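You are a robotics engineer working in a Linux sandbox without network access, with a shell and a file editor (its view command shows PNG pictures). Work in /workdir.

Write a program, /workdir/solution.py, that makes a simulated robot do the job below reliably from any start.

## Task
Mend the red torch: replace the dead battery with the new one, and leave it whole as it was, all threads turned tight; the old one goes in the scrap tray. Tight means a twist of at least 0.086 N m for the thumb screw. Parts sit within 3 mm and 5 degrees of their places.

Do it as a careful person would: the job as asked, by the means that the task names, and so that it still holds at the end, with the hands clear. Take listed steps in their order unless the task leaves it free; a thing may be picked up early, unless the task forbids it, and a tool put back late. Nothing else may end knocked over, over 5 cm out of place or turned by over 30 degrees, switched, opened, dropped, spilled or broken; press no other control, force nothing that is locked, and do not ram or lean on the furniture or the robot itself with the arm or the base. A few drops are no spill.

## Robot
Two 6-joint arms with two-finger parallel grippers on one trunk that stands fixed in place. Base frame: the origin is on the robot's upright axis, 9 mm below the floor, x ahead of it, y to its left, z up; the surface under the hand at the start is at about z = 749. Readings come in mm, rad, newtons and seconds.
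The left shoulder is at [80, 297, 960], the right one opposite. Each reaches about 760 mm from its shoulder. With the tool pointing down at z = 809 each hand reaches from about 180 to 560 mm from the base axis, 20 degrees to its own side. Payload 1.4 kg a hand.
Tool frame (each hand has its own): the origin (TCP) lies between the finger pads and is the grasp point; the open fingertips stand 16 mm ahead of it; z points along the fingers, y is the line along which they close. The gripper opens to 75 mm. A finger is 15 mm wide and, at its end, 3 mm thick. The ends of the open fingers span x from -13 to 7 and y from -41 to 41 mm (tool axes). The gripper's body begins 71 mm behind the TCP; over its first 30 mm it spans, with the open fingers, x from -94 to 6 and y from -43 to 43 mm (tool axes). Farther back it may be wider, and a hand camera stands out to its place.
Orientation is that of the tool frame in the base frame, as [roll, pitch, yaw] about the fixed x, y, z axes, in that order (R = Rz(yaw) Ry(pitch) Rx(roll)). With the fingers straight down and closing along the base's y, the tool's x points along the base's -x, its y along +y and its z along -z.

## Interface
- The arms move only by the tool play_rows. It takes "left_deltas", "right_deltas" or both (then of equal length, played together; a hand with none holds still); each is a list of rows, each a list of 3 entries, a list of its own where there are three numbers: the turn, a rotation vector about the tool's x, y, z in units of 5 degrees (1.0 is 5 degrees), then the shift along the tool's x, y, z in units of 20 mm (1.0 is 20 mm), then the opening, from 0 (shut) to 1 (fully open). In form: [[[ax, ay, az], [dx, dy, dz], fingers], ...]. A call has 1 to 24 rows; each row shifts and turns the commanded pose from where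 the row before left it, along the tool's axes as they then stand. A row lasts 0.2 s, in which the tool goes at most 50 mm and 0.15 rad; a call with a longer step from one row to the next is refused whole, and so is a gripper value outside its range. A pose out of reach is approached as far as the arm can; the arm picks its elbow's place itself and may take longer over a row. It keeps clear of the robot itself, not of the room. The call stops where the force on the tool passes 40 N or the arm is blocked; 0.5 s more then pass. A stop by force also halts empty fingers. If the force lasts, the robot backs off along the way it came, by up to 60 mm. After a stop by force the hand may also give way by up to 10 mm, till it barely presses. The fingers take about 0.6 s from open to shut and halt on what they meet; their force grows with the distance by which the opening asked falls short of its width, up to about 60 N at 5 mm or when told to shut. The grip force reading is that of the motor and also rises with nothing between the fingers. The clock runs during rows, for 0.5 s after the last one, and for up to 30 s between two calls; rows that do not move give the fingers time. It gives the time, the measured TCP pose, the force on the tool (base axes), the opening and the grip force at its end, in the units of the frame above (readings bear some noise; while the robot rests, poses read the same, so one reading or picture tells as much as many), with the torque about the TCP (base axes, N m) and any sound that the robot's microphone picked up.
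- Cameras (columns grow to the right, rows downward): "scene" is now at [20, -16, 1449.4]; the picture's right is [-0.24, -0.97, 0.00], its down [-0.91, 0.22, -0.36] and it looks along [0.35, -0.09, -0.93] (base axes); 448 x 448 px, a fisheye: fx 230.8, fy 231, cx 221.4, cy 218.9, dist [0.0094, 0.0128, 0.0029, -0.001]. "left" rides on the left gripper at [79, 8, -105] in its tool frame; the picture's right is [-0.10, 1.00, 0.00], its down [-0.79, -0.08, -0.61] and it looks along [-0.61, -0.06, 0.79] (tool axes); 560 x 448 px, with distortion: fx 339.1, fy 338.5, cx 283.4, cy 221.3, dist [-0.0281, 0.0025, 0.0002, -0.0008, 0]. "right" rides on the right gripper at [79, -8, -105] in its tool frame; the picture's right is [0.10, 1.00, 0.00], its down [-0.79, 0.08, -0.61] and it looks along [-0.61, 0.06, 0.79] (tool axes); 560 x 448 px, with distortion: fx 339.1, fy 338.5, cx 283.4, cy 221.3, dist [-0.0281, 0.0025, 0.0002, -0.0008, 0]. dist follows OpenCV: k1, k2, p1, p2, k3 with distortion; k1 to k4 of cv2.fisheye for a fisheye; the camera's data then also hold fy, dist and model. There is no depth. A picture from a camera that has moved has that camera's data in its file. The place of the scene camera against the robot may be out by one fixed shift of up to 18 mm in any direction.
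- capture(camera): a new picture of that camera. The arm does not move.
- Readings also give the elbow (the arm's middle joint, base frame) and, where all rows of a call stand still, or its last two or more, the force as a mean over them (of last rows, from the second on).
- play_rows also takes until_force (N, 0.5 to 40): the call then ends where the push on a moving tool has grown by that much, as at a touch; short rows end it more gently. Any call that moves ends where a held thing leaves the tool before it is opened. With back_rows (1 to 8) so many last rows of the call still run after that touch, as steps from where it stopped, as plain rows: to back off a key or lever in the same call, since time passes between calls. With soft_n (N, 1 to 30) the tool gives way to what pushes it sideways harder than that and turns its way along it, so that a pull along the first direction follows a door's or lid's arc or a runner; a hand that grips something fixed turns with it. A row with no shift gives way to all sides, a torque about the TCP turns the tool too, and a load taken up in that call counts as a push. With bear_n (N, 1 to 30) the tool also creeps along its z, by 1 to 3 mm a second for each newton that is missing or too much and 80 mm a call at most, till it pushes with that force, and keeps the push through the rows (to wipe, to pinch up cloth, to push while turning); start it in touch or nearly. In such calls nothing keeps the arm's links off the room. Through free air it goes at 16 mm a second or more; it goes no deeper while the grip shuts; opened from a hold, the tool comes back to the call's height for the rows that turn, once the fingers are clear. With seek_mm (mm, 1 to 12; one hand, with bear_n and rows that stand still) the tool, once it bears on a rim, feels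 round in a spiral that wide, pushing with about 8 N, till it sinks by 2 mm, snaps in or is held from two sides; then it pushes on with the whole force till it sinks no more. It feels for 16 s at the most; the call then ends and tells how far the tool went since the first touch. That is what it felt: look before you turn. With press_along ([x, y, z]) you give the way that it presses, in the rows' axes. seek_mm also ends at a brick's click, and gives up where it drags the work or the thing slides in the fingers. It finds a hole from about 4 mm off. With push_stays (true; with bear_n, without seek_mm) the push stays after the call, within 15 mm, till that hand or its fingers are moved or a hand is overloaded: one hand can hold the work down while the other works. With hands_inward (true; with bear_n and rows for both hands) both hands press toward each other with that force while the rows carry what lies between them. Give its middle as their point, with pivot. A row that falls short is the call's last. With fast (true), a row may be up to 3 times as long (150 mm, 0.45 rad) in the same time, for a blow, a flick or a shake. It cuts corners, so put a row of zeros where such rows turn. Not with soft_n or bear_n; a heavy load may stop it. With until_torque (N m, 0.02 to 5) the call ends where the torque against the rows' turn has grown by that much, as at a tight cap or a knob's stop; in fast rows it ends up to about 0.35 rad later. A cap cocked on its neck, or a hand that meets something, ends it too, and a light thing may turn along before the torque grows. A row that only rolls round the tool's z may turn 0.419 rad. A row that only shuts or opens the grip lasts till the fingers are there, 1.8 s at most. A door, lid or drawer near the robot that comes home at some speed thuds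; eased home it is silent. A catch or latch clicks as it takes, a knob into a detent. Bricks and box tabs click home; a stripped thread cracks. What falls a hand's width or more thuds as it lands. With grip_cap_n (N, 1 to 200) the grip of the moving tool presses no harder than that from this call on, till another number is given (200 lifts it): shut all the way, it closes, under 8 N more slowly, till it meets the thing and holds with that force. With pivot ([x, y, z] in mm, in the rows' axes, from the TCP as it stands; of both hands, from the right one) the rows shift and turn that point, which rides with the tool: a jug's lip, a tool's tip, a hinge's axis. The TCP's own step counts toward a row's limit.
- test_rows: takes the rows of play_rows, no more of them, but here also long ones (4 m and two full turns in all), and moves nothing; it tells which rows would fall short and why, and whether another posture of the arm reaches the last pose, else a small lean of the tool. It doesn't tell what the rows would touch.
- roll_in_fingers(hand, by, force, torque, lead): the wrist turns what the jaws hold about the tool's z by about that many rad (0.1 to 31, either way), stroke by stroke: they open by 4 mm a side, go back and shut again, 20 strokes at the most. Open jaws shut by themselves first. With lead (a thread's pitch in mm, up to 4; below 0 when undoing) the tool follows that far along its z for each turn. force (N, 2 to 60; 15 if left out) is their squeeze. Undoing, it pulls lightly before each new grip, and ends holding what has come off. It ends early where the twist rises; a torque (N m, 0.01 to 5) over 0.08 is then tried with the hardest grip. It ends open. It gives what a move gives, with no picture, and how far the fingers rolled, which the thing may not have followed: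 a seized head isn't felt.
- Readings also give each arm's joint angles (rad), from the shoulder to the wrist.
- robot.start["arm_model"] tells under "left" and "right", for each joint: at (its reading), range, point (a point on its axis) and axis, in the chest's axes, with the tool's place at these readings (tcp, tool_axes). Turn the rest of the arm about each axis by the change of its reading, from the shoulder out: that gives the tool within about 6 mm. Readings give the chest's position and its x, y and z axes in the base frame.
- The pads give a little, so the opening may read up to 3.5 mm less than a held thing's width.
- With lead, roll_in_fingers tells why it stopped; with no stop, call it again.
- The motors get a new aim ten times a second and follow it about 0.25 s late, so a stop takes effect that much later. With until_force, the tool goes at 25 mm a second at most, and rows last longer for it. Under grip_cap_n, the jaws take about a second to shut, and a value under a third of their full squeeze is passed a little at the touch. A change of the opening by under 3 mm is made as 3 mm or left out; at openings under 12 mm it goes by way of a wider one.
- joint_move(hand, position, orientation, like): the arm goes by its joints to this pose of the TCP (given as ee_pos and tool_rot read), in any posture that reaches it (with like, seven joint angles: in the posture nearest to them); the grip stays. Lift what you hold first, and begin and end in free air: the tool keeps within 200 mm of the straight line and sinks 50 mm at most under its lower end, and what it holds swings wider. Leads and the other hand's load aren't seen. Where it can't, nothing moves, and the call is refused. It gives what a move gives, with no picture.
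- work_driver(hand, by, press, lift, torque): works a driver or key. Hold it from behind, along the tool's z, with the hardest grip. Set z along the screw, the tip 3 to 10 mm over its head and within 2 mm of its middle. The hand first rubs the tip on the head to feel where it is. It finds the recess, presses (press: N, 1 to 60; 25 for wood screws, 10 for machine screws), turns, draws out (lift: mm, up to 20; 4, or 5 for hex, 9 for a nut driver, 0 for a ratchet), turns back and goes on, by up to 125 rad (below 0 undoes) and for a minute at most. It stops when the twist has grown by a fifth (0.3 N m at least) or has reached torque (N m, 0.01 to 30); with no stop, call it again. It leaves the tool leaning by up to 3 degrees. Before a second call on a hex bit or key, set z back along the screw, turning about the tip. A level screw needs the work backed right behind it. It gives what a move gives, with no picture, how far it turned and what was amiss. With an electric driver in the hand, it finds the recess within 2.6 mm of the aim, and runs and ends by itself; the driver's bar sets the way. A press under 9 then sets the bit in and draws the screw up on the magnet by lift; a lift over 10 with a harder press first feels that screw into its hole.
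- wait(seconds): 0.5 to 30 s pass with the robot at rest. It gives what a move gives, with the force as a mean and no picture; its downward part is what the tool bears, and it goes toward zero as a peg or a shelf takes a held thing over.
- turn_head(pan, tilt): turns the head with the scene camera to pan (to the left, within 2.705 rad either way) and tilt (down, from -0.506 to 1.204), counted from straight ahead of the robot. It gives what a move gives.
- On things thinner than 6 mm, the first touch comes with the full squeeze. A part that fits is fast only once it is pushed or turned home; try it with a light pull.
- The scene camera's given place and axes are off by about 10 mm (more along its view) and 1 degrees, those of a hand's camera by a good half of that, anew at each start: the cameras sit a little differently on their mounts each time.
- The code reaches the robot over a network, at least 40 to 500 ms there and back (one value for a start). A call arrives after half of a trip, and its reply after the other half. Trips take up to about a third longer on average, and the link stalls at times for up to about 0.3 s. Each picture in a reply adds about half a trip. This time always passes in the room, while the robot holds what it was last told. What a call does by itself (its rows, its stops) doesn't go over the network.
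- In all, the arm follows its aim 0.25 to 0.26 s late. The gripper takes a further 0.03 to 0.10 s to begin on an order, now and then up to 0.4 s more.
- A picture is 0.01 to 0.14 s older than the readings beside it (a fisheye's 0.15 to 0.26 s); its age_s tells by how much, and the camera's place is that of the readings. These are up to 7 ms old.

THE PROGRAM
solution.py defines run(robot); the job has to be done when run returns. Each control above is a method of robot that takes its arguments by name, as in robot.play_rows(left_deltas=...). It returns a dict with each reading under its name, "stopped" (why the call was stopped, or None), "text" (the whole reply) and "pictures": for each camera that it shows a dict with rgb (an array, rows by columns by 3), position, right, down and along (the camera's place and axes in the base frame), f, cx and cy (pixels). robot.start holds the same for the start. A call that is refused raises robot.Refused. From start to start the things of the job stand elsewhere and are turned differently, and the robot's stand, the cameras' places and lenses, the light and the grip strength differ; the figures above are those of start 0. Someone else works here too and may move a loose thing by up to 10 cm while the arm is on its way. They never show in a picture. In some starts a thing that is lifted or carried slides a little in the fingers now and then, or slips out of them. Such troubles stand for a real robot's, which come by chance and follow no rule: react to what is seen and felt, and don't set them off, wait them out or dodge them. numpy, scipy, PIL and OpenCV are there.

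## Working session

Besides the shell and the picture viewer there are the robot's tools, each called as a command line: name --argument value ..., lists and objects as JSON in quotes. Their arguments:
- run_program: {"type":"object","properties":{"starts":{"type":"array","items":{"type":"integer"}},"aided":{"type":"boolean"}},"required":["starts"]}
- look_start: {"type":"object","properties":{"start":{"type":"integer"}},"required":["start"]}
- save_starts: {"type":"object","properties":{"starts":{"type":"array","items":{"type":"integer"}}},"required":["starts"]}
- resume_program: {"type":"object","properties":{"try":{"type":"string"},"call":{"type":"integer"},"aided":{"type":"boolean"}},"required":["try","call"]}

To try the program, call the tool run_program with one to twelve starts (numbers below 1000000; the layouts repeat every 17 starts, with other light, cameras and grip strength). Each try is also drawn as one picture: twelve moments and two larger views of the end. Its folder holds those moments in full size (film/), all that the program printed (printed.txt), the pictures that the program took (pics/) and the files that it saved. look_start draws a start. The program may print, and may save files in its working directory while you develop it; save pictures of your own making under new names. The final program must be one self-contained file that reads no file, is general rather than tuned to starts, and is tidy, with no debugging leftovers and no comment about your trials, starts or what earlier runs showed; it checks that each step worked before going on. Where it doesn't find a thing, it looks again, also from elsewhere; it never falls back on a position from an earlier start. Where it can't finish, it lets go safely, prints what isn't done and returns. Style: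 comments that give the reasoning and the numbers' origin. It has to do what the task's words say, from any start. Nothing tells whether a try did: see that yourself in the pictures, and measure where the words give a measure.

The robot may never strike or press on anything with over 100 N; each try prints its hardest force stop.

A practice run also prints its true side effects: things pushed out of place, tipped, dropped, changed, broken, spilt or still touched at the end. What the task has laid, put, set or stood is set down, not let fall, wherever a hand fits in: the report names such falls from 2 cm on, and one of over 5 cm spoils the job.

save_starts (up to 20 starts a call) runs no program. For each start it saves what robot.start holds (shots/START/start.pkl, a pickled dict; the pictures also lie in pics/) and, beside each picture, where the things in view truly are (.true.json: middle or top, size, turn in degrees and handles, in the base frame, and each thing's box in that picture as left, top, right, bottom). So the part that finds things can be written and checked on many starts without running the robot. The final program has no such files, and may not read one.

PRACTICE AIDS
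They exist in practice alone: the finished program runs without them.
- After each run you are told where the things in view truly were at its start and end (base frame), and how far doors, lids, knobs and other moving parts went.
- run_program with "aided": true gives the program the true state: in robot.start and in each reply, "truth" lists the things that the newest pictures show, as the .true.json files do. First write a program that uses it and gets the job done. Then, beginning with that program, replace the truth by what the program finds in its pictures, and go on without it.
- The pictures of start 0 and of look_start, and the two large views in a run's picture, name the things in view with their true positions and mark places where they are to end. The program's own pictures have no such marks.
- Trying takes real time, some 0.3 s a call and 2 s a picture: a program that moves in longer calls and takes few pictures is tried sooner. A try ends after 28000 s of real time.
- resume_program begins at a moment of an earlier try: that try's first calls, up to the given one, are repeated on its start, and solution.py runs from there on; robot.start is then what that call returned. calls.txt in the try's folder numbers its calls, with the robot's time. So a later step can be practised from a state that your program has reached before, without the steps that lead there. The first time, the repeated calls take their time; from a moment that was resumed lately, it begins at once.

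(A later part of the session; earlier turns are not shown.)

```bash
cd /workdir; cat src/30_pictures.py src/40_belief.py
```

```text
# ---------------------------------------------------------------------------------------------
# Pictures and their edges
# ---------------------------------------------------------------------------------------------

class Picture:
    """A hand camera's picture with its lens, and for each pixel how well it fits each model colour."""

    def __init__(self, data, hand):
        self.camera = hand + " camera"
        self.focal = np.array([data["f"], data.get("fy", data["f"])])
        self.centre = np.array([data["cx"], data["cy"]])
        self.dist = np.asarray(data.get("dist", np.zeros(5)), float)
        rgb = np.asarray(data["rgb"], np.float32)
        self.size = np.array(rgb.shape[1::-1])
        # The neutral grey gripper always fills the middle of the bottom rows.
        grey = np.median(rgb[-10:, 200:360].reshape(-1, 3), axis=0) + 4
        self.rgb = cv2.GaussianBlur(np.float32(rgb * np.clip(grey.mean() / grey, 0.75, 1.35)), (0, 0), 0.6)
        self.fits = self.colour_fits(self.rgb)

    @staticmethod
    def colour_fits(rgb):
        """Chroma is judged apart from brightness, since the arms shade the work. Typical
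        (redness, yellowness): red case (0.55, 0), wood (0.14, 0.14), battery (0.07, 0.35)."""
        r, g, b = np.moveaxis(rgb, -1, 0)
        total = r + g + b + 30
        redness, yellowness = (r - g) / total, (g - b) / total
        neutral = ramp(redness, 0.3, 0.12) * ramp(yellowness, 0.15, 0.07)
        fits = np.ones((UNSURE + 1,) + r.shape, np.float32)
        fits[RED] = ramp(redness - np.maximum(yellowness, 0), 0.1, 0.28)
        fits[DARK] = neutral * ramp(total, 480, 300)
        fits[PALE] = ramp(redness, 0.25, 0.1) * ramp(yellowness, 0.25, 0.12) * ramp(total, 170, 320)
        fits[METAL] = ramp(redness, 0.4, 0.15) * ramp(yellowness, 0.14, 0.07)
        fits[YELLOW] = ramp(yellowness - 0.5 * np.abs(redness), 0.11, 0.19)
        fits[WOOD] = (ramp(yellowness, 0.04, 0.09) * ramp(redness, 0.03, 0.08)
                      * (1 - fits[RED]) * (1 - fits[YELLOW]))
        return fits

    def project(self, X):
        xy = X[..., :2] / np.maximum(X[..., 2:], 1e-3)
        r2 = np.minimum((xy ** 2).sum(-1, keepdims=True), 3)  # the polynomial only holds inside the picture
        k, tangential = self.dist, self.dist[[3, 2]]
        radial = np.polyval([k[4], k[1], k[0], 1], r2) + 2 * (np.clip(xy, -2, 2) @ tangential)[..., None]
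        return (xy * radial + r2 * tangential) * self.focal + self.centre

    def rays(self, pixels):
        xy = ((np.asarray(pixels, float) - self.centre) / self.focal).reshape(-1, 1, 2)
        xy = cv2.undistortPoints(xy, np.eye(3), self.dist)[:, 0] if len(xy) else np.zeros((0, 2))
        return unit(np.c_[xy, np.ones(len(xy))])

    def shows(self, pixels, margin=4):
        return ((pixels > margin) & (pixels < self.size - 1 - margin)).all(-1)

    def sample(self, pixels):
        return cv2.remap(self.rgb, pixels.astype(np.float32), None, cv2.INTER_LINEAR,
                         borderMode=cv2.BORDER_REPLICATE)


def edge_fit(inner, outer, rgb_in, rgb_out, fit_in, fit_out, inner_outside):
    """How well two colours on either side of an edge agree with the model's, from 0 to 1."""
    light_in, light_out = rgb_in.max(-1) + 8, rgb_out.max(-1) + 8
    contrast = ramp(norm(rgb_in - rgb_out) / (light_in + light_out), 0.02, 0.22)
    darker = np.isin(inner, (DARK, SHADE)).astype(int) - np.isin(outer, (DARK, SHADE))
    polarity = np.where(darker == 0, 1, ramp(darker * np.log(light_out / light_in), -0.1, 0.15))
    # Against an unknown background a strong colour must at least end at the edge.
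    ends = np.where((outer == ANY) & np.isin(inner, (RED, YELLOW, WOOD)), 1 - 0.9 * inner_outside, 1)
    return contrast * polarity * ends * (0.05 + 0.95 * fit_in) * (0.15 + 0.85 * fit_out)


class Edges:
    """Points along the edges of one shape that a picture should show, and the picture's edges
    near each of them. 'scene' holds all that may hide them, the shape itself included."""

    SIDE = 2.5  # px from an edge to where its blur has died out

    def __init__(self, picture, shape, T, scene, spacing=4.0):
        self.picture = picture
        i, j, face_a, face_b, solid = shape.edges.T
        facing = shape.planes[:, :3] @ inv(T)[:3, 3] + shape.planes[:, 3] > 0
        sharp = (shape.planes[face_a, :3] * shape.planes[face_b, :3]).sum(1) < 0.75
        weight = np.where(facing[face_a] != facing[face_b], shape.outline[solid],
                          shape.creases[solid] * (facing[face_a] & sharp))
        corners = apply(T, shape.points)
        weight = weight * (corners[i, 2] > 15) * (corners[j, 2] > 15)
        length = np.minimum(norm(picture.project(corners[i]) - picture.project(corners[j])), 900)
        ends = np.cumsum(length * (weight > 0))
        along = np.arange(spacing / 2, ends[-1], spacing)
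        e = np.searchsorted(ends, along)
        share = ((ends[e] - along) / length[e])[:, None]
        points = shape.points[i[e]] * share + shape.points[j[e]] * (1 - share)
        X = apply(T, points)
        pixels = picture.project(X)
        tangent = unit(picture.project(X + 0.1 * unit(corners[j[e]] - corners[i[e]])) - pixels)
        across = np.c_[-tangent[:, 1], tangent[:, 0]]
        outward = (shape.planes[face_a[e], :3] + shape.planes[face_b[e], :3]) @ T[:3, :3].T
        across *= np.where(((picture.project(X + 0.1 * outward) - pixels) * across).sum(1) < 0, -1, 1)[:, None]
        keep = np.flatnonzero(picture.shows(pixels))

        # Four rays across each edge tell whether it is hidden and what lies on its two sides.
        steps = np.array([-self.SIDE, -0.3, 0.3, self.SIDE])[:, None, None]
        rays = picture.rays((pixels[keep] + steps * across[keep]).reshape(-1, 2))
        distance, colour, normal = (a.reshape(4, len(keep), *a.shape[1:]) for a in cast(scene, rays))
        own = norm(X[keep])
        same_face = (normal[1] * normal[2]).sum(1) > 0.75
        slack = 1 + 0.004 * own / (np.abs((normal[1:3] * unit(X[keep])).sum(-1)) + 0.01)
        good = ((distance[1:3] > own - slack).all(0) & (colour[1] == shape.colour[solid[e[keep]]])
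                & (colour[0] == colour[1]) & (colour[2] == colour[3]) & (colour[2] != UNSURE)
                & ~((colour[1] == colour[2]) & same_face & (distance[2] < own + 6)))
        keep = keep[good]
        self.inner, self.outer = colour[1, good], colour[2, good]
        self.points, self.pixels, self.across = points[keep], pixels[keep], across[keep]
        # Between two faces of one colour an edge shows only by its shading.
        self.weight = weight[e[keep]] * np.where(self.inner == self.outer, 0.4, 1)
        self.source = i[e[keep]], j[e[keep]], share[keep]  #DEV

    def __len__(self):
        return len(self.points)

    def match(self, poses):
        """The mean agreement of the picture with these edges at each of many poses."""
        picture, out = self.picture, []
        for part in np.array_split(poses, 1 + len(poses) * len(self) // 200000):
            pixels = picture.project(self.points @ part[:, :3, :3].transpose(0, 2, 1) + part[:, None, :3, 3])
            (u0, v0), (u1, v1) = (
                np.moveaxis(np.clip(np.rint(pixels + s * self.across), 0, picture.size - 1).astype(int), -1, 0)
                for s in (-self.SIDE, self.SIDE))
            fit = edge_fit(self.inner, self.outer, picture.rgb[v0, u0], picture.rgb[v1, u1],
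                           picture.fits[self.inner, v0, u0], picture.fits[self.outer, v1, u1],
                           picture.fits[self.inner, v1, u1])
            out.append(fit @ self.weight / (self.weight.sum() + 1e-9))
        return np.concatenate(out)

    def search(self, reach):
        """Keeps the best four picture edges within 'reach' px of each point."""
        self.offsets = self.scores = np.zeros((len(self), 4))
        if not len(self):
            return self
        steps = np.arange(-reach - 3, reach + 3.1, 0.5)
        line = self.pixels[:, None] + steps[:, None] * self.across[:, None]
        tangent = (self.across[:, ::-1] * [1, -1])[:, None]
        rgb = sum(self.picture.sample(line + t * tangent) for t in (-1.2, 0, 1.2)) / 3
        slope = np.zeros(rgb.shape[:2])
        slope[:, 2:-2] = norm(rgb[:, 4:] - rgb[:, :-4])
        fits, rows = Picture.colour_fits(rgb), np.arange(len(self))
        inner, outer = fits[self.inner, rows], fits[self.outer, rows]
        before, here, after = slope[:, 4:-6], slope[:, 5:-5], slope[:, 6:-4]
        score = edge_fit(self.inner[:, None], self.outer[:, None], rgb[:, :-10], rgb[:, 10:],
                         inner[:, :-10], outer[:, 10:], inner[:, 10:])
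        # A real edge has most of its step within 2 px; a shadow's or a highlight's is softer.
        score *= ramp(here / (norm(rgb[:, 10:] - rgb[:, :-10]) + 1e-6), 0.38, 0.5)
        score *= (here > before) & (here >= after)
        peak = steps[5:-5] + 0.25 * np.clip((after - before) / (2 * here - before - after + 1e-9), -1, 1)
        best = np.argsort(-score * (1 - 0.5 * np.abs(steps[5:-5]) / reach), axis=1)[:, :4]
        self.offsets, self.scores = peak[rows[:, None], best], score[rows[:, None], best]
        return self

    def residuals(self, T, width):
        """For the shape at T: each point's distance in px from its likeliest picture edge, how
        far that edge is trusted, and how the distance changes with T @ from_vector(v)."""
        X = apply(T, self.points)
        pixels = self.picture.project(X)
        misses = ((pixels - self.pixels) * self.across).sum(1)[:, None] - self.offsets
        trust = self.scores / (1 + (misses / width) ** 2) ** 2
        rows, best = np.arange(len(self)), trust.argmax(1)
        gradient = np.stack([((self.picture.project(X + 0.01 * axis) - pixels) * self.across).sum(1) * 100
                             for axis in T[:3, :3].T], axis=1)
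        return misses[rows, best], trust[rows, best], np.c_[gradient, np.cross(self.points, gradient) * DEG]

    def agreement(self, T):
        """The share of the points that have a fitting picture edge within 1.2 px."""
        miss, trust, _ = self.residuals(T, 2.0)
        return float(self.weight @ ((np.abs(miss) < 1.2) & (trust > 0.12)) / (self.weight.sum() + 1e-9))


class Match:
    """The poses of some shapes that suit a picture best. They are searched in whitened
    coordinates z: 'root' @ z tells how far each shape lies from its expected pose."""

    MODEL_ERROR = np.eye(6) * 0.15 ** 2  # no number of edge points tells a pose better (mm, degrees)

    def __init__(self, picture, shapes, expected, root, others, z=None):
        self.picture, self.shapes, self.expected, self.others = picture, shapes, expected, others
        self.roots = np.split(root, len(shapes))
        self.z, self.share = np.zeros(len(root)) if z is None else z, 0.0
        self.found = self.edges(4.0)
        self.count = sum(map(len, self.found))
        if self.count < 8:
            return
        if z is None:
            self.z = self.coarse_search(self.edges(max(2.0, self.count / 50)))
        for reach, widths in ((7, (5, 3, 2, 1.5)), (4, (1.5, 1, 1))):
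            self.found = [e.search(reach) for e in self.edges(4.0 if self.count > 150 else 2.5)]
            for width in widths:
                self.refine(width)
        self.share = float(np.average([e.agreement(T) for e, T in zip(self.found, self.poses)],
                                      weights=[e.weight.sum() + 1e-9 for e in self.found]))

    @property
    def poses(self):
        return [T @ from_vector(L @ self.z) for T, L in zip(self.expected, self.roots)]

    def edges(self, spacing):
        own = list(zip(self.shapes, self.poses))
        return [Edges(self.picture, shape, T, own + self.others, spacing) for shape, T in own]

    def coarse_search(self, found):
        """Tries poses drawn from the prior, then ever closer round the best of them."""
        parts = [(e, T, L) for e, T, L in zip(found, self.expected, self.roots) if len(e)]
        blur = max((np.percentile(norm(e.search(1).residuals(T, 1)[2] @ L), 80) for e, T, L in parts), default=0)
        if blur < 2:
            return self.z
        random, best, step = np.random.default_rng(0), self.z[None], 1.2
        total = sum(e.weight.sum() for e in found)
        draws = int(np.clip(30 * blur ** 2, 400, 4000))
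        while step * blur > 0.8:
            tries = np.vstack([best, best[np.arange(draws) % len(best)] + step * random.normal(size=(draws, len(self.z)))])
            score = -0.003 * norm(tries) ** 2
            for e, T, L in parts:
                moves = np.tile(np.eye(4), (len(tries), 1, 1))
                moves[:, :3, 3] = tries @ L[:3].T
                moves[:, :3, :3] = Rotation.from_rotvec(tries @ L[3:].T * DEG).as_matrix()
                score = score + e.match(T @ moves) * e.weight.sum() / total
            best, step, draws = tries[np.argsort(-score)[:12]], step * 0.55, 500
        return best[0]

    def refine(self, width):
        """One Gauss-Newton step."""
        self.information, pull = np.eye(len(self.z)), self.z.copy()
        for e, T, L in zip(self.found, self.poses, self.roots):
            miss, trust, slope = e.residuals(T, width)
            weighted = slope.T * trust * e.weight
            soften = np.linalg.inv(np.eye(6) + weighted @ slope @ self.MODEL_ERROR)
            self.information += L.T @ soften @ weighted @ slope @ L
            pull += L.T @ soften @ weighted @ miss
        self.z = self.z - np.linalg.solve(self.information, pull)

    def filling(self):
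        """The share of the first shape's visible face that has its colour."""
        shape, T, picture = self.shapes[0], self.poses[0], self.picture
        corners = np.clip(picture.project(apply(T, shape.points)), 0, picture.size - 1)
        pixels = np.stack(np.meshgrid(*np.linspace(corners.min(0), corners.max(0), 24).T), -1).reshape(-1, 2).astype(int)
        rays = picture.rays(pixels)
        distance, colour, _ = cast([(shape, T)], rays)
        seen = distance < cast(self.others, rays)[0]
        return float(picture.fits[colour, pixels[:, 1], pixels[:, 0]][seen].sum() / (seen.sum() + 1))


def edge_field(rgb):
    """How strong an edge runs through each pixel, as the two parts of its doubled direction."""
    light = np.log(np.float32(rgb) + 10)
    gx, gy = (cv2.Sobel(light, -1, *order) / 8 for order in ((1, 0), (0, 1)))
    xx, yy, xy = (gx * gx).sum(-1), (gy * gy).sum(-1), (gx * gy).sum(-1)
    return [cv2.GaussianBlur(part / (xx + yy + 0.07 ** 2), (0, 0), 0.8) for part in (xx - yy, 2 * xy)]


def likely_places(picture, view, shape, region, others, count):
    """Searches a plane for a shape that lies on it. The picture is warped to a top view and
    compared with the shape's top view at every turn. 'view' is the plane's frame in the camera's."""
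    (x0, x1), (y0, y1) = region
    radius = norm(shape.points[:, :2]).max()
    step = np.clip(radius / 16, 2, 4)
    u = step * np.arange(-int(radius / step) - 5, int(radius / step) + 6)
    grid = np.stack(np.meshgrid(u, u, [-1e4]), -1).reshape(-1, 3)
    distance, colour, _ = (a.reshape(len(u), len(u), -1)[..., 0] for a in shape.cast(1e4 * UP, unit(grid)))
    inside = np.isfinite(distance)
    around = cv2.dilate(np.uint8(inside), np.ones((9, 9))) - inside
    main = np.bincount(colour[inside]).argmax()

    height = 1e4 - np.median(distance[inside & (cv2.dilate(around, np.ones((3, 3))) > 0)])
    ground = np.stack(np.meshgrid(np.arange(x0, x1, step), np.arange(y0, y1, step), [height]), -1)[:, :, 0]
    X = apply(view, ground)
    pixels = picture.project(X)
    seen = picture.shows(pixels) & (X[..., 2] > 20)
    seen[seen] = cast(others, unit(X[seen]))[0] > norm(X[seen]) + 40
    top = picture.sample(pixels)
    fits = np.where(seen, Picture.colour_fits(top), np.float32(0.3))
    field = [part * cv2.erode(np.uint8(seen), np.ones((3, 3))) for part in edge_field(top)]

    def turned(mask, yaw):
        return cv2.warpAffine(np.float32(mask), cv2.getRotationMatrix2D((len(u) // 2,) * 2, -yaw, 1), mask.shape)

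    def compared(image, kernel):
        return cv2.filter2D(image, -1, kernel, borderType=cv2.BORDER_CONSTANT)

    yaws = np.linspace(0, 360, 4 * int(radius / step / 1.5 + 1), endpoint=False)
    scores = np.zeros((len(yaws),) + seen.shape, np.float32)
    for score, yaw in zip(scores, yaws):
        for c in np.unique(colour[inside]):
            score += compared(fits[c], turned((colour == c) / inside.sum() - (c == main) * around / around.sum() / 2, yaw))
        outline = edge_field(100 * turned(inside, yaw)[..., None].repeat(3, -1) + 50)
        score += sum(map(compared, field, outline)) / np.hypot(*outline).sum()
    places = []
    for _ in range(count):
        k, row, column = np.unravel_index(scores.argmax(), scores.shape)
        places.append(shift(*ground[row, column, :2]) @ turn("z", yaws[k]))
        similar = np.abs(wrap(yaws - yaws[k])) < 35
        scores[similar] -= 9 * (norm(ground - ground[row, column]) < radius / 2)
    return places
# ---------------------------------------------------------------------------------------------
# What the robot believes: one Kalman filter over its own errors and the poses of the things
# ---------------------------------------------------------------------------------------------

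def adjoint(T):
    """Carries a small motion (mm, degrees) from the frame T to the frame that T is given in."""
    A = np.zeros((6, 6))
    A[:3, :3] = A[3:, 3:] = T[:3, :3]
    A[:3, 3:] = np.cross(T[:3, 3], T[:3, :3].T).T * DEG
    return A


def spread(mm, degrees):
    return np.r_[np.broadcast_to(mm, 3), np.broadcast_to(degrees, 3)].astype(float)


class Belief:
    """A tree of frames with one joint covariance. A hand's frame hangs on its arm, whose true
    joint angles are the read ones plus an offset, a sag under the hand's weight and a trim that
    shifts the tool. Every picture therefore also calibrates the arm that took it."""

    PLAY = spread(0.6, 0.18)  # what that arm model leaves over: backlash and reading noise

    def __init__(self):
        self.value, self.parent, self.index, self.shape = {}, {}, {}, {}
        self.cov = np.zeros((0, 0))
        self.read, self.opening, self.load = {}, {}, dict.fromkeys(SIDE, 0.0)
        self.put("cradle", np.eye(4), spread(0, 0))
        for hand in SIDE:
            self.put(hand + " offsets", np.zeros(6), [0.7, 0.7, 0.8, 3.2, 3, 3])
            self.put(hand + " sag", np.array([0, 0.05, 0.2, 0.65, 1, 0]), [0, 0.08, 0.1, 0.2, 0.6, 0])
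            self.put(hand + " trim", np.array([4.0, 0, 3, 0, 0, 0]), spread(6, 0))
            self.put(hand, np.eye(4), self.PLAY)
            self.put(hand + " camera", camera_mount(hand), spread([3.5, 3.5, 6], 0.35), hand)
            # The trim about cancels the offsets where the tool points down straight ahead.
            tie, trim = np.eye(len(self.cov)), self.index[hand + " trim"].start
            tie[trim:trim + 3, self.index[hand + " offsets"]] = -jacobian(hand, [0, 15, 100, 65, 90, 0])[:3]
            self.cov = tie @ self.cov @ tie.T

    def put(self, name, value, sigma, parent=None):
        """Forgets all about a frame and starts it anew."""
        if name not in self.index:
            self.index[name] = slice(len(self.cov), len(self.cov) + 6)
            self.cov = np.pad(self.cov, (0, 6))
        self.value[name], self.parent[name] = value, parent
        self.cov[self.index[name]] = self.cov[:, self.index[name]] = 0
        self.loosen(name, sigma)

    def loosen(self, name, sigma, about=np.eye(4)):
        """Makes a frame less certain, along and round the axes of 'about', which is given in it."""
        i = self.index[name]
        self.cov[i, i] += adjoint(about) @ np.diag(np.square(sigma) + 1e-6) @ adjoint(about).T

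    def attach(self, name, parent, sigma):
        self.put(name, self.pose(name, parent), sigma, parent)

    def take_reading(self, hand, T, opening):
        step = to_vector(inv(self.read.get(hand, T)) @ T)
        way = norm(step[:3]) + 3 * norm(step[3:])
        if way > 0.05:
            # The play found at one place holds less the farther the hand goes from there.
            kept, i = 0.85 * np.exp(-way / 120), self.index[hand]
            self.value[hand] = from_vector(kept * to_vector(self.value[hand]))
            self.cov[i] *= kept
            self.cov[:, i] *= kept
            self.loosen(hand, self.PLAY * np.sqrt(1 - kept ** 2))
        self.read[hand], self.opening[hand] = T, opening

    def burden(self, hand, q):
        """The joints' torques from the hand's weight, some 13 N just below the wrist, and its load."""
        return -13 * torques(hand, q, WRIST + 35 * UP)[:, 2] - self.load[hand] * torques(hand, q, TIP * UP)[:, 2]

    def misreading(self, hand, q):
        """True less read joint angles, and how that changes with the filter's state."""
        trim = np.linalg.solve(jacobian(hand, q), np.diag([1.0, 1, 1, 0, 0, 0]))
        error, J = trim @ self.value[hand + " trim"], np.zeros((6, len(self.cov)))
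        # Toward full stretch the trim fades, as it moves no joint by more than 10 degrees.
        k = np.abs(error).argmax()
        if abs(error[k]) > 10:
            fade = 10 / abs(error[k])
            error, trim = fade * error, fade * (trim - np.outer(error / error[k], trim[k]))
        J[:, self.index[hand + " trim"]] = trim
        for term, slope in ((" offsets", np.eye(6)), (" sag", np.diag(self.burden(hand, q)))):
            error += slope @ self.value[hand + term]
            J[:, self.index[hand + term]] = slope
        return error, J

    def arm(self, hand):
        """Where the tool is by its reading, before play, and the Jacobian of that."""
        q = inverse(hand, self.read[hand], 1)[0]
        error, J = self.misreading(hand, q)
        T, points, axes = forward(hand, q + error)
        return T @ inv(forward(hand, q)[0]) @ self.read[hand], np.c_[np.cross(points, axes) * DEG, axes].T @ J

    def locate(self, name):
        """A frame's pose in the base frame, and how it moves there with the filter's state."""
        if name is None:
            return np.eye(4), np.zeros((6, len(self.cov)))
        T, J = self.arm(name) if name in SIDE else self.locate(self.parent[name])
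        T = T @ self.value[name]
        J[:, self.index[name]] = adjoint(T)
        return T, J

    def pose(self, name, frame="cradle"):
        """The torch's cradle is fixed to the bench, so all work is planned in its frame."""
        return inv(self.locate(frame)[0]) @ self.locate(name)[0]

    def relative(self, name, frame):
        """The pose in another frame, and its Jacobian in the thing's own axes."""
        (T, J), (F, JF) = self.locate(name), self.locate(frame)
        return inv(F) @ T, adjoint(inv(T)) @ (J - JF)

    def sigma(self, name, frame):
        J = self.relative(name, frame)[1]
        return np.sqrt(np.diag(J @ self.cov @ J.T))

    def rides_on(self, name, carriers):
        return name is not None and (name in carriers or self.rides_on(self.parent[name], carriers))

    def skin(self, name, frame):
        """Points on a thing and on all that rides on it."""
        return np.vstack([apply(self.pose(other, frame), shape.skin)
                          for other, shape in self.shape.items() if self.rides_on(other, [name])])

    def scene(self, view, without=()):
        """The hands and the things, but for those named, each with its pose seen from 'view'."""
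        shapes = {**self.shape, **{hand: gripper(hand, round(self.opening[hand]), False) for hand in SIDE}}
        return [(shape, inv(view) @ self.pose(name)) for name, shape in shapes.items() if name not in without]

    def fit(self, picture, names, enough=0.45, shapes=None, near=None):
        """Fits the named things to a picture, from the poses 'near' if given. Returns the share
        of their edges that it shows, and learns from it only if that is enough."""
        shapes = shapes or [self.shape[name] for name in names]
        poses, jacobians = zip(*(self.relative(name, picture.camera) for name in names))
        # Only the things' poses before the camera are searched. The rest of the state follows
        # by its correlation with them.
        J = np.vstack(jacobians)
        root = np.linalg.cholesky(J @ self.cov @ J.T + 1e-6 * np.eye(len(J)))

        def whitened(goals):
            rest = [to_vector(inv(self.pose(name, picture.camera)) @ T) for name, T in zip(names, goals)]
            return np.linalg.solve(root.T @ root + 0.01 * np.eye(len(J)), root.T @ np.concatenate(rest))

        match = Match(picture, shapes, poses, root, self.scene(self.pose(picture.camera), names), near and whitened(near))
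        share = match.share * (ramp(match.filling(), 0.3, 0.6) if len(names) == 1 and match.share else 1)
        dev_fit(self, picture, names, match, root @ match.z, share, enough)  #DEV
        if share >= enough:
            gain = np.linalg.solve(root, J @ self.cov).T
            self.cov = self.cov - gain @ (np.eye(len(J)) - np.linalg.inv(match.information)) @ gain.T
            self.cov = (self.cov + self.cov.T) / 2
            self.correct(gain @ match.z)
            # A large correction is not quite linear: a second step lands on the fitted poses.
            self.correct(gain @ whitened(match.poses))
        return share

    def refit(self, picture, name, guesses, sigma, about=np.eye(4), enough=0.5):
        """Fits a thing from several guesses at its pose in its parent's frame, and keeps the best."""
        parent, old = self.parent[name], (self.value[name], self.cov.copy())

        def share(guess, enough=np.inf):
            self.put(name, guess, spread(0.1, 0.1), parent)
            self.loosen(name, sigma, about)
            return self.fit(picture, [name], enough)

        if share(max(guesses, key=share), enough) >= enough:
            return True
        self.value[name], self.cov = old
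        return False

    def correct(self, step):
        for name, i in self.index.items():
            old = self.value[name]
            self.value[name] = old + step[i] if old.ndim == 1 else old @ from_vector(step[i])


def try_pose(picture, shape, T, doubt, others):
    """Matches a shape from a first guess T, which has the spread 'doubt'. Returns a score and the pose."""
    match = Match(picture, [shape], [T], np.diag(doubt), others)
    T = match.poses[0]
    # A few edges fit anywhere, so a shape that is mostly hidden counts for less.
    whole = len(Edges(picture, shape, T, [(shape, T)]))
    shown = picture.shows(picture.project(apply(T, shape.skin))).mean() * match.count / (whole + 1)
    return match.share * ramp(match.filling(), 0.45, 0.8) * ramp(shown, 0.1, 0.6), T


def detect(picture, view, shape, region, others, doubt, count):
    """Scores and poses before the camera of a shape that lies on a plane."""
    return [try_pose(picture, shape, view @ T, doubt, others)
            for T in likely_places(picture, view, shape, region, others, count)]


def ranked(matches):
    return sorted(matches, key=lambda match: -match[0])
```

```bash
cd /workdir; cat src/50_arms.py src/60_planning.py
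```

```text
# ---------------------------------------------------------------------------------------------
# Moving the arms
# ---------------------------------------------------------------------------------------------

class Trouble(Exception):
    """A step did not work out."""


class Space:
    """The things that a hand has to keep clear of: all but those named and what rides on them."""

    def __init__(self, rig, without):
        self.things = [(shape, inv(rig.belief.pose(name)))
                       for name, shape in rig.belief.shape.items() if not rig.belief.rides_on(name, without)]
        self.things += [(LEAFLET, inv(T)) for T in rig.bench.leaflets]

    def gap(self, points):
        return min((shape.gap(apply(T, points)) for shape, T in self.things), default=40)


class Arm:
    """One arm. It is told true poses in the cradle's frame and commands what leads there. Its
    joints are springs, so a push is set by how far the command lies beyond the tool."""

    def __init__(self, rig, hand):
        self.rig, self.hand, self.belief = rig, hand, rig.belief
        self.command = self.read  # rows count from the last commanded pose
        self.jaws = FULL_OPENING
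        self.lag = np.zeros(6)  # degrees by which the joints lately came to rest off their command
        self.lead = np.zeros(6)  # degrees by which they were last sent further against friction
        self.intent = self.pose, 0 * UP  # the pose and the push last asked for
        self.held, self.held_width = None, 0.0

    @property
    def read(self):
        return self.belief.read[self.hand]

    @property
    def pose(self):
        return self.belief.pose(self.hand)

    @property
    def base(self):
        return inv(self.belief.value["cradle"])

    @property
    def shoulder(self):
        return apply(self.base, shoulder(self.hand))

    @property
    def opening(self):
        return self.belief.opening[self.hand]

    @property
    def point(self):
        """What has to be in the right place, in the tool frame: the held part's foot or the fingertips."""
        return self.belief.value[self.held][:3, 3] if self.held else TIP * UP

    def joints(self, T):
        return inverse(self.hand, inv(self.base) @ T @ inv(self.belief.value[self.hand]), LEAST_BEND)

    def room(self, T):
        """Degrees or mm left to the nearest limit, for one pose or many."""
        q, stretch = self.joints(T)
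        q = np.stack([q, q - self.belief.value[self.hand + " offsets"]])  # true and as read
        balls = apply(T, HAND_BALLS[:, :3])
        x, _, z = np.moveaxis(apply(inv(self.base), balls), -1, 0)
        gaps = np.min([x - CHEST_X - HAND_BALLS[:, 4] * ramp(z, BEAM_TOP + 50, BEAM_TOP), WALL_X - balls[..., 0],
                       self.rig.bench.from_leaflets(balls)], axis=0) - HAND_BALLS[:, 3]
        return np.min([np.minimum(q - JOINT_LOW, JOINT_HIGH - q).min((0, -1)), stretch, gaps.min(-1)], axis=0)

    def balls(self, T):
        """Middles and radii of balls that cover the arm's links (the first 18), its hand and its load."""
        joints = apply(self.base, forward(self.hand, self.joints(T)[0])[1])
        links = np.linspace(joints[1:4], joints[2:5], 6).reshape(-1, 3)
        load = apply(T, self.belief.skin(self.held, self.hand)) if self.held else links[:0]
        return (np.vstack([links, apply(T, HAND_BALLS[:, :3]), load]),
                np.r_[np.full(len(links), 50), HAND_BALLS[:, 3], np.full(len(load), 30)])

    def surface(self, heights=(0,)):
        X = apply(self.pose, hand_points(self.hand, round(self.opening)))
        return KDTree(np.vstack([X + height * UP for height in heights]))

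    def apart(self, T, other_pose, hands=True):
        """The gap between the arms. That between the hands can be left out: their balls are coarse."""
        (A, a), (B, b) = self.balls(T), self.rig.other(self).balls(other_pose)
        gaps = norm(A[:, None] - B) - a[:, None] - b
        return gaps.min() if hands else min(gaps[:18].min(), gaps[:, :18].min())

    def give(self, q):
        """The degrees that each joint gives way for each newton that the fingertips exert."""
        return torques(self.hand, q, TIP * UP) @ self.base[:3, :3].T / STIFFNESS[:, None]

    def aim(self, T, push):
        """The joint angles to command so that the tool exerts the force 'push' at T."""
        # Where the arm is too short the tool leans: each degree brings the wrist about 4 mm nearer.
        point = apply(T, self.point)
        pivot = shift(*point) @ turn("z", bearing(point - self.shoulder))
        T = pivot @ turn("y", np.clip(self.joints(T)[1] / 4, -8, 0)) @ inv(pivot) @ T
        q = true = self.joints(T)[0]
        for _ in range(5):
            error = self.belief.misreading(self.hand, q)[0]
            q = np.clip(true - error, JOINT_LOW, JOINT_HIGH)
        if norm(q + error - true) > 0.01:
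            # The other joints make up for one at its limit, at the cost of the tool's direction.
            J = jacobian(self.hand, true, self.point) * spread(1, 0.5)[:, None]
            q = lsq_linear(J, J @ (true - error), (JOINT_LOW, JOINT_HIGH), "bvls").x
            if apply(self.base @ forward(self.hand, q + error)[0], self.point)[2] < min(point[2], 150) - 12:
                raise Trouble(f"the {self.hand} arm can't get there")
        return q - self.lag + self.give(q) @ (push + self.belief.load[self.hand] * UP)

    def strain(self):
        """How far the joints lie behind their command beyond lag, friction and load, and their give."""
        q = inverse(self.hand, self.read)[0]
        give = self.give(q)
        behind = inverse(self.hand, self.command)[0] - q + self.lag - self.lead - give[:, 2] * self.belief.load[self.hand]
        # A nearly straight elbow can bend by degrees without moving the tool, which is no strain.
        idle = unit(np.array([0, 1, -2, 1, 0, 0]))
        return behind - ramp(q[2] - FOREARM_BEND, 35, 20) * (behind @ idle) * idle, give

    @property
    def push(self):
        """The force that the tool exerts. The springs tell it far better than the motors do."""
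        strain, give = self.strain()
        return np.linalg.lstsq(give, strain, rcond=None)[0]

    @property
    def twist(self):
        """The torque in N m that the tool exerts about the upright, clockwise from above. It winds
        up the springs of shoulder and wrist in series."""
        wound = jacobian(self.hand, inverse(self.hand, self.read)[0]) @ self.strain()[0]
        return -wound[5] / (1 / STIFFNESS[0] + 1 / STIFFNESS[-1])

    def play(self, steps, **options):
        """Plays rows through a list of (command, opening)."""
        limits = (140, 25) if options.get("fast") else (48, 8.5)  # just under a row's
        starts = [self.command] + [T for T, _ in steps]
        steps = [(P, jaws) for start, (T, jaws) in zip(starts, steps) for P in line(start, T, *limits)]
        for first in range(0, len(steps), 24):
            rows, poses = [], [self.command]
            for T, jaws in steps[first:first + 24]:
                v = to_vector(inv(poses[-1]) @ T).round(5)
                rows.append([(v[3:] / 5).tolist(), (v[:3] / 20).tolist(), float(jaws) / FULL_OPENING])
                poses.append(T)
            self.command = poses[-1]  #DEV
            reply = self.rig.call("play_rows", **{self.hand + "_deltas": rows}, **options)
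            self.command, self.jaws = poses[-1], jaws
            short = re.search(r"out of reach.*?row (\d+).*?short by ([\d.]+) mm", reply["text"])
            if reply["stopped"]:
                self.command = self.read
            elif short:
                A, B = poses[int(short[1]) - 1:][:2]
                self.command = between(B, A, min(float(short[2]) / (norm((B - A)[:3, 3]) + 0.1), 1))
            else:
                continue
            if short or inverse(self.hand, self.read)[0][2] < FOREARM_BEND + 10:
                self.relax()
            self.intent = self.pose, 0 * UP
            raise Trouble(f"the {self.hand} arm {reply['stopped'] or 'is out of reach'}")

    def relax(self):
        """Commands the pose that the tool has. A stop does that by itself, but after a row that falls
        short the command is uncertain, and a straight elbow might go on to bend the wrong way."""
        q = np.clip(inverse(self.hand, self.read, 10)[0], JOINT_LOW, JOINT_HIGH)
        T = forward(self.hand, q)[0]
        with contextlib.suppress(Trouble):
            reply = self.rig.call("joint_move", hand=self.hand, position=T[:3, 3].tolist(),
                                  orientation=Rotation.from_matrix(T[:3, :3]).as_euler("xyz").tolist(),
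                                  like=(np.insert(q, 2, 0) * DEG).tolist())
            self.command = self.read if reply["stopped"] else T

    def drive(self, points, **options):
        """Goes through a list of (pose, push, opening). Each joint is sent further by what
        friction holds it back."""
        steps, last, self.lead = [], inverse(self.hand, self.read)[0], np.zeros(6)
        for T, push, jaws in points:
            q = self.aim(T, push)
            self.lead, last = np.clip(self.lead + 2 * (q - last), -FRICTION, FRICTION), q
            steps.append((forward(self.hand, np.clip(q + self.lead, JOINT_LOW, JOINT_HIGH))[0],
                          self.jaws if jaws is None else jaws))
        self.intent = points[-1][:2]
        self.play(steps, **options)

    def follow(self, poses, jaws=None):
        """Moves through free air, and learns the joints' lag from where they come to rest."""
        self.drive([(T, 0 * UP, jaws) for T in poses])
        self.lag = np.clip(self.lag - 0.35 * self.strain()[0], -2.5, 2.5)

    def move(self, T, mm=25.0, jaws=None):
        self.follow(line(self.pose, T, mm, 7), jaws)

    def settle(self, T, within=0.8, tries=4):
        for _ in range(tries):
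            miss = apply(self.pose - T, self.point)
            if norm(miss * [1, 1, 0.5]) < within:
                break
            self.move(T, 12)

    def press(self, T, push, mm=6.0, jaws=None, **options):
        """Moves in touch with something, to T or as far toward it as the force 'push' gets."""
        start, before = self.intent
        n = len(line(start, T, mm, 3)) + int(3 * norm(push - before) / mm)  # the arm gives about 3 mm a newton
        self.drive([(between(start, T, k / n), before + (push - before) * k / n, jaws) for k in range(1, n + 1)], **options)

    def grip(self, jaws, force=None):
        self.play([(self.command, jaws)] * 2, **({} if force is None else {"grip_cap_n": force}))

    def detour(self, way, points):
        """The way bent round the other arm, the chest, the wall and the leaflets, as smoothly as
        can be. 'points' lie on the hand and its load."""
        other = self.rig.other(self)
        other_pose, other_hand = other.pose, other.surface()

        def danger(T):
            # The robot refuses to go on where its arms come within 35 to 45 mm of each other.
            X = apply(T, points)
            gaps = [other_hand.query(X)[0].min() - 70, self.apart(T, other_pose, False) - 55,
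                    self.rig.bench.from_leaflets(X).min() - 30, WALL_X - X[:, 0].max(), self.room(T)]
            return -np.minimum(gaps, 0).sum() / 20

        if not any(map(danger, way[1:-1])):
            return way
        bends = np.vstack([ring(0, 1)] + [ring(radius, 8) for radius in (20, 45, 75, 115)])
        jerk = (norm(bends[:, None] - bends) / 80) ** 2
        costs, routes = np.where(jerk[0] > 0, np.inf, 0), [way[:1]] * len(bends)
        for T in way[1:-1]:
            options, arriving = [shift(*by) @ T for by in bends], costs[:, None] + jerk
            costs = arriving.min(0) + [danger(P) ** 2 for P in options]
            routes = [routes[k] + [P] for k, P in zip(arriving.argmin(0), options)]
        return routes[(costs + jerk[0]).argmin()] + way[-1:]

    def travel(self, goal, jaws=None):
        """To 'goal' with all joints turning evenly, which keeps them in range. The way is lifted
        just enough to clear the things, so what slips out has little height to fall."""
        jaws = self.jaws if jaws is None else jaws
        space, base = Space(self.rig, [self.hand]), self.base
        points = [hand_points(self.hand, round(max(width, self.opening * bool(self.held)))) for width in (self.jaws, jaws)]
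        points = np.vstack(points + ([self.belief.skin(self.held, self.hand)] if self.held else []))

        def lift(T):
            X = apply(T, points)
            lowest = max(0, (self.rig.bench.headroom(X) - X[:, 2]).max())
            return next((h for h in lowest + np.arange(0, 150, 5) if space.gap(X + h * UP) > 15), 150)

        a, b = (inverse(self.hand, inv(base) @ T, LEAST_BEND)[0] for T in (self.pose, goal))
        n = int(max(np.abs(b - a).max() / 7, np.abs(b - a)[:3].max() / 4)) + 2
        way = self.detour([base @ forward(self.hand, q)[0] for q in np.linspace(a, b, n)], points)
        # Each lift begins a step early, lasts a step longer and then slopes off.
        steps = np.abs(np.arange(n)[:, None] - np.arange(n))
        lifts = (np.array([lift(T) for T in way]) - 20 * np.maximum(steps - 1, 0)).max(1)
        if lifts[0] > 12:
            self.move(raised(way[0], lifts[0]))
        self.follow([raised(T, h) for T, h in zip(way[1:-1], lifts[1:])] + [raised(goal, lifts[-1])]
                    + line(raised(goal, lifts[-1]), goal, 25, 7), jaws)

    def view(self, point, distance, pitch=0.0, swing=0.0):
        """A pose from which the camera sees a point just short of the fingertips."""
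        yaw = bearing(point - self.shoulder) + swing
        poses = []
        for lean in np.arange(pitch, 56, 5):
            T = turn("z", -swing) @ pointing(yaw, lean) @ turn("z", -swing)
            T = shift(*(point - apply(T @ camera_mount(self.hand), distance * unit(np.array([0, -0.25, 1]))))) @ T
            poses.append(raised(T, max(0, 130 - T[2, 3])))
        return poses[np.minimum(self.room(np.array(poses)), 8).argmax()]

    def look(self):
        return Picture(self.rig.call("capture", camera=self.hand)["pictures"][self.hand], self.hand)


class Rig:
    """The robot with its belief and with all that it has heard."""

    def __init__(self, robot):
        self.robot, self.readings, self.belief, self.sounds = robot, {}, Belief(), []
        self.note(robot.start)
        self.arms = self.left, self.right = Arm(self, "left"), Arm(self, "right")
        self.bench, self.lost = Bench(), set()

    def note(self, reply):
        self.readings.update(reply)
        if reply.get("heard"):
            self.sounds.append(str(reply["heard"]))
        for hand in SIDE:
            T = shift(*self.readings[hand + "_ee_pos"])
            T[:3, :3] = Rotation.from_euler("xyz", self.readings[hand + "_tool_rot"]).as_matrix()
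            self.belief.take_reading(hand, T, self.readings[hand + "_opening"])

    def call(self, control, **arguments):
        try:
            reply = getattr(self.robot, control)(**arguments)
        except self.robot.Refused as refusal:
            dev_say("refused", refusal)  #DEV
            raise Trouble(f"{control} was refused: {refusal}") from refusal
        self.note(reply)
        dev_call(self, control, arguments, reply)  #DEV
        return reply

    def heard(self, sound):
        return any(sound in sounds for sounds in self.sounds)

    def other(self, arm):
        return self.right if arm is self.left else self.left
# ---------------------------------------------------------------------------------------------
# Planning which hand takes a part how, and where it puts it
# ---------------------------------------------------------------------------------------------

class Move(NamedTuple):
    arm: Arm
    reach: np.ndarray  # the tool in the part's frame before the jaws shut
    grasp: np.ndarray  # and once they have turned the part square to them
    goal: np.ndarray
    part: Part  # as it lies
    jaws: float  # their opening while they reach for it


# The ways to hold a battery, as turns that bring the jaws' line to y: across its width, across a
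# diagonal (33 degrees from that), across its thickness, and that also when it stands on end.
# With each goes the roll that takes it past its next tipping point on the way to lying flat.
HOLDS = ([(np.eye(4), 0), (turn("x", 180), -66)]
         + [(turn("x", s * roll), -s * tip) for roll, tip in ((33, 10), (90, 48), (147, 34)) for s in BOTH]
         + [(turn("y", s * 90) @ turn("x", 90), -60) for s in BOTH])


def as_it_lies(name, T):
    """A part the way it offers itself to the jaws at the pose T, its own frame in that one's, and
    the roll with which to set it down."""
    part, (hold, tip) = PARTS[name], max(HOLDS, key=lambda way: way[0][2, :3] @ T[2, :3])
    if not tip:
        return part, hold, tip
    posture = standing(part.shape, hold)
    _, y, z = apply(posture, part.shape.solids[0].points).T
    posture = shift(0, -(y.min() + y.max()) / 2) @ posture
    shape = Shape([solid for solid in placed(part.shape, posture) if solid.outline])
    widest = min(z[y > y.max() - 1].max(), z[y < y.min() + 1].max())
    return part._replace(shape=shape, width=np.ptp(y), grip=(0, widest - 7), offsets=(0,)), posture, tip


def grasp_pose(part, yaw, pitch, offset=0, skew=0, roll=0):
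    x, z = part.grip
    z = max(z, 1.5 + 5.8 * np.sin(abs(pitch) * DEG))  # a leaning fingertip has one corner lower
    # A leaning pad trails behind its tip, so the tip goes that much further.
    ahead = min(part.shape.points[:, 2].max() - z, 20) / 2 * np.tan(pitch * DEG) - offset
    return (shift(x, 0, z) @ turn("z", yaw) @ shift(ahead) @ turn("x", roll) @ pointing(skew, pitch)
            @ shift(0, 0, -TIP))


def free_places(rig, name, kept):
    """Poses on the bare bench where a part has room all round, and what each costs."""
    belief = rig.belief
    x, y, yaw = (a.ravel() for a in np.meshgrid(np.arange(-380, 260, 20), np.arange(-270, 180, 20), np.arange(0, 360, 15)))
    poses = np.array([turn("z", a) for a in yaw])
    poses[:, 0, 3], poses[:, 1, 3] = x, y
    skin = belief.skin(name, name)
    skin = skin[np.unique(np.floor(skin[:, :2] / 12), axis=0, return_index=True)[1]]
    outlines = apply(poses, skin)
    taken = [apply(inv(T), shape.skin) for shape, T in Space(rig, [name]).things]
    room, spare = (rig.bench.clearance(outlines, np.vstack(taken + more)).min(1) for more in ([], kept))
    cost = norm(np.c_[x, y] - PARTS[name].parking) / 200 + np.abs(wrap(yaw)) / 360 + ramp(room, 40, 18) + 3 * (spare < 25)
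    # Someone may shift a part by 10 cm: toward a leaflet, or to within 20 cm of the trunk, where no hand gets.
    from_trunk = [norm(np.c_[x, y] - arm.shoulder[:2]) for arm in rig.arms] + [(belief.value["cradle"] @ poses)[:, 0, 3]]
    cost += 2 * ramp(rig.bench.from_leaflets(outlines).min(1), 110, 20) + 2 * ramp(np.min(from_trunk, axis=0), 330, 230)
    order = np.argsort(cost)
    order = order[room[order] > 18]
    kept = order[np.unique(np.c_[x // 60, y // 60, yaw // 30][order], axis=0, return_index=True)[1]]
    return poses[kept], cost[kept]


def plan(rig, name, goals=None, care=1, without=(), snug=False):
    """The cheapest chain of moves that takes a part to one of the goals, or with none given to a
    free place. Where one grasp can't serve both ends, the part is set down on the way and taken
    anew. 'care' weighs how much an upright, central grasp matters at the goal. 'without' names
    things that will be out of the way. With 'snug' the fingertips may brush the part's neighbours."""
    belief = rig.belief
    here, seated = belief.pose(name), belief.rides_on(name, ["body"])
    free, free_cost = free_places(rig, name, rig.bench.kept if goals is None else [])
    part, posture, tip = as_it_lies(name, here)
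    if tip and goals is not None:
        raise Trouble(f"the {name} has tipped over")
    # Narrow jaws come down on the torch's rim, where wide ones might shut on its walls.
    here, jaws = here @ inv(posture), round(part.width + 10) if snug or seated else wide_open(part)
    places = free @ standing(part.shape, turn("x", tip)) if tip else free
    places = places if goals is None else np.concatenate([places, goals])

    # Columns are grasps. Rows are places, the first of them being the ways to reach for the part.
    styles = list(itertools.product((0, 180), (*range(0, 57, 4), -10, -20), part.offsets[:1 if seated else None]))
    best = 0
    if seated and name == "dead battery":  # a hand that leans back leaves the bulkhead to the other one
        styles, best = [(0, pitch, 0) for pitch in range(12, 57, 4)], 24
    askew = [(0, 0)] if seated else list(itertools.product(range(-30, 31, 10), (0, -10, 10)))
    reaches = np.array([[grasp_pose(part, *style, *way) for style in styles] for way in askew])
    grasps = reaches[askew.index((0, 0))]
    tools = np.concatenate([here @ reaches, places[:, None] @ grasps])
    row = np.arange(len(tools))
    at_start, given = row < len(askew), row >= len(askew) + len(free)
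    at_goal = ~at_start if goals is None else given
    awkward = np.array([max((pitch - best) / 50, (best - pitch) / 20) + offset / 30 for _, pitch, offset in styles])
    extra = np.r_[np.abs(askew) @ [1 / 7, 1 / 4], free_cost, np.zeros(given.sum())]
    cost = 0.5 + extra[:, None] + np.select([given, at_start & seated], [care, 8], 1)[:, None] * awkward
    room = np.hstack([arm.room(tools) for arm in rig.arms])
    cost = np.where(room > -4, np.tile(cost, 2) + 2 * ramp(room, 12, -4), np.inf)
    # At the torch the left hand comes from behind, where neither reflector nor handle hides its work.
    cost[given & (care > 1) | at_start & seated, len(styles):] += 6

    space = Space(rig, [name, *without])

    @functools.lru_cache(maxsize=None)
    def clear(row, column):
        arm = rig.arms[column // len(styles)]
        T, points = tools[row, column % len(styles)], hand_points(arm.hand, jaws if at_start[row] else round(part.width + 14 * (not tip)))
        X, above_tips = apply(T, points), points[:, 2] < 0
        nested = given[row] or at_start[row] and (seated or snug)
        return (X[above_tips, 2].min() > 6 and arm.apart(T, rest_pose(rig.other(arm))) > norm(part.shape.points).max() - 10
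                and space.gap(X[above_tips | (not nested)]) > (-2 if snug and at_start[row] else 4)
                and space.gap(X[points[:, 2] < -70]) > (4 if snug else 12) and X[:, 0].max() < WALL_X + 10 * snug
                and (not at_start[row] or part.shape.gap(apply(inv(here), X)) > 2))

    while True:
        to_go = np.where(at_goal, 0, np.inf)
        for _ in range(4):
            arriving = cost + np.where(at_start, np.inf, to_go)[:, None]
            leaving = cost + arriving.min(0)
            to_go = np.where(at_goal, 0, leaving.min(1))
        first = to_go[at_start].argmin()
        if np.isinf(to_go[first]):
            if not snug:
                return plan(rig, name, goals, care, without, True)
            raise Trouble(f"no hand can take the {name} from where it is to where it has to go")
        chain = []
        while not at_goal[first]:
            column = leaving[first].argmin()
            chain.append((first, column, arriving[:, column].argmin()))
            first = chain[-1][2]
        blocked = [(row, column) for a, column, b in chain for row in (a, b) if not clear(row, column)]
        if not blocked:
            break
        cost[tuple(zip(*blocked))] = np.inf
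    dev_say("plan", name, *[(rig.arms[c // len(styles)].hand, styles[c % len(styles)], askew[a] if at_start[a] else '', round(room[a, c]), ff(to_vector(places[b - len(askew)])[[0, 1, 5]], 0)) for a, c, b in chain])  #DEV
    moves = []
    for a, column, b in chain:
        hand, style = divmod(column, len(styles))
        reach, grasp = inv(posture) @ [reaches[a, style] if at_start[a] else grasps[style], grasps[style]]
        moves.append(Move(rig.arms[hand], reach, grasp, places[b - len(askew)] @ posture, part, jaws))
    return moves


def wide_open(part):
    return min(round(1.4 * part.width + 16), FULL_OPENING)
```

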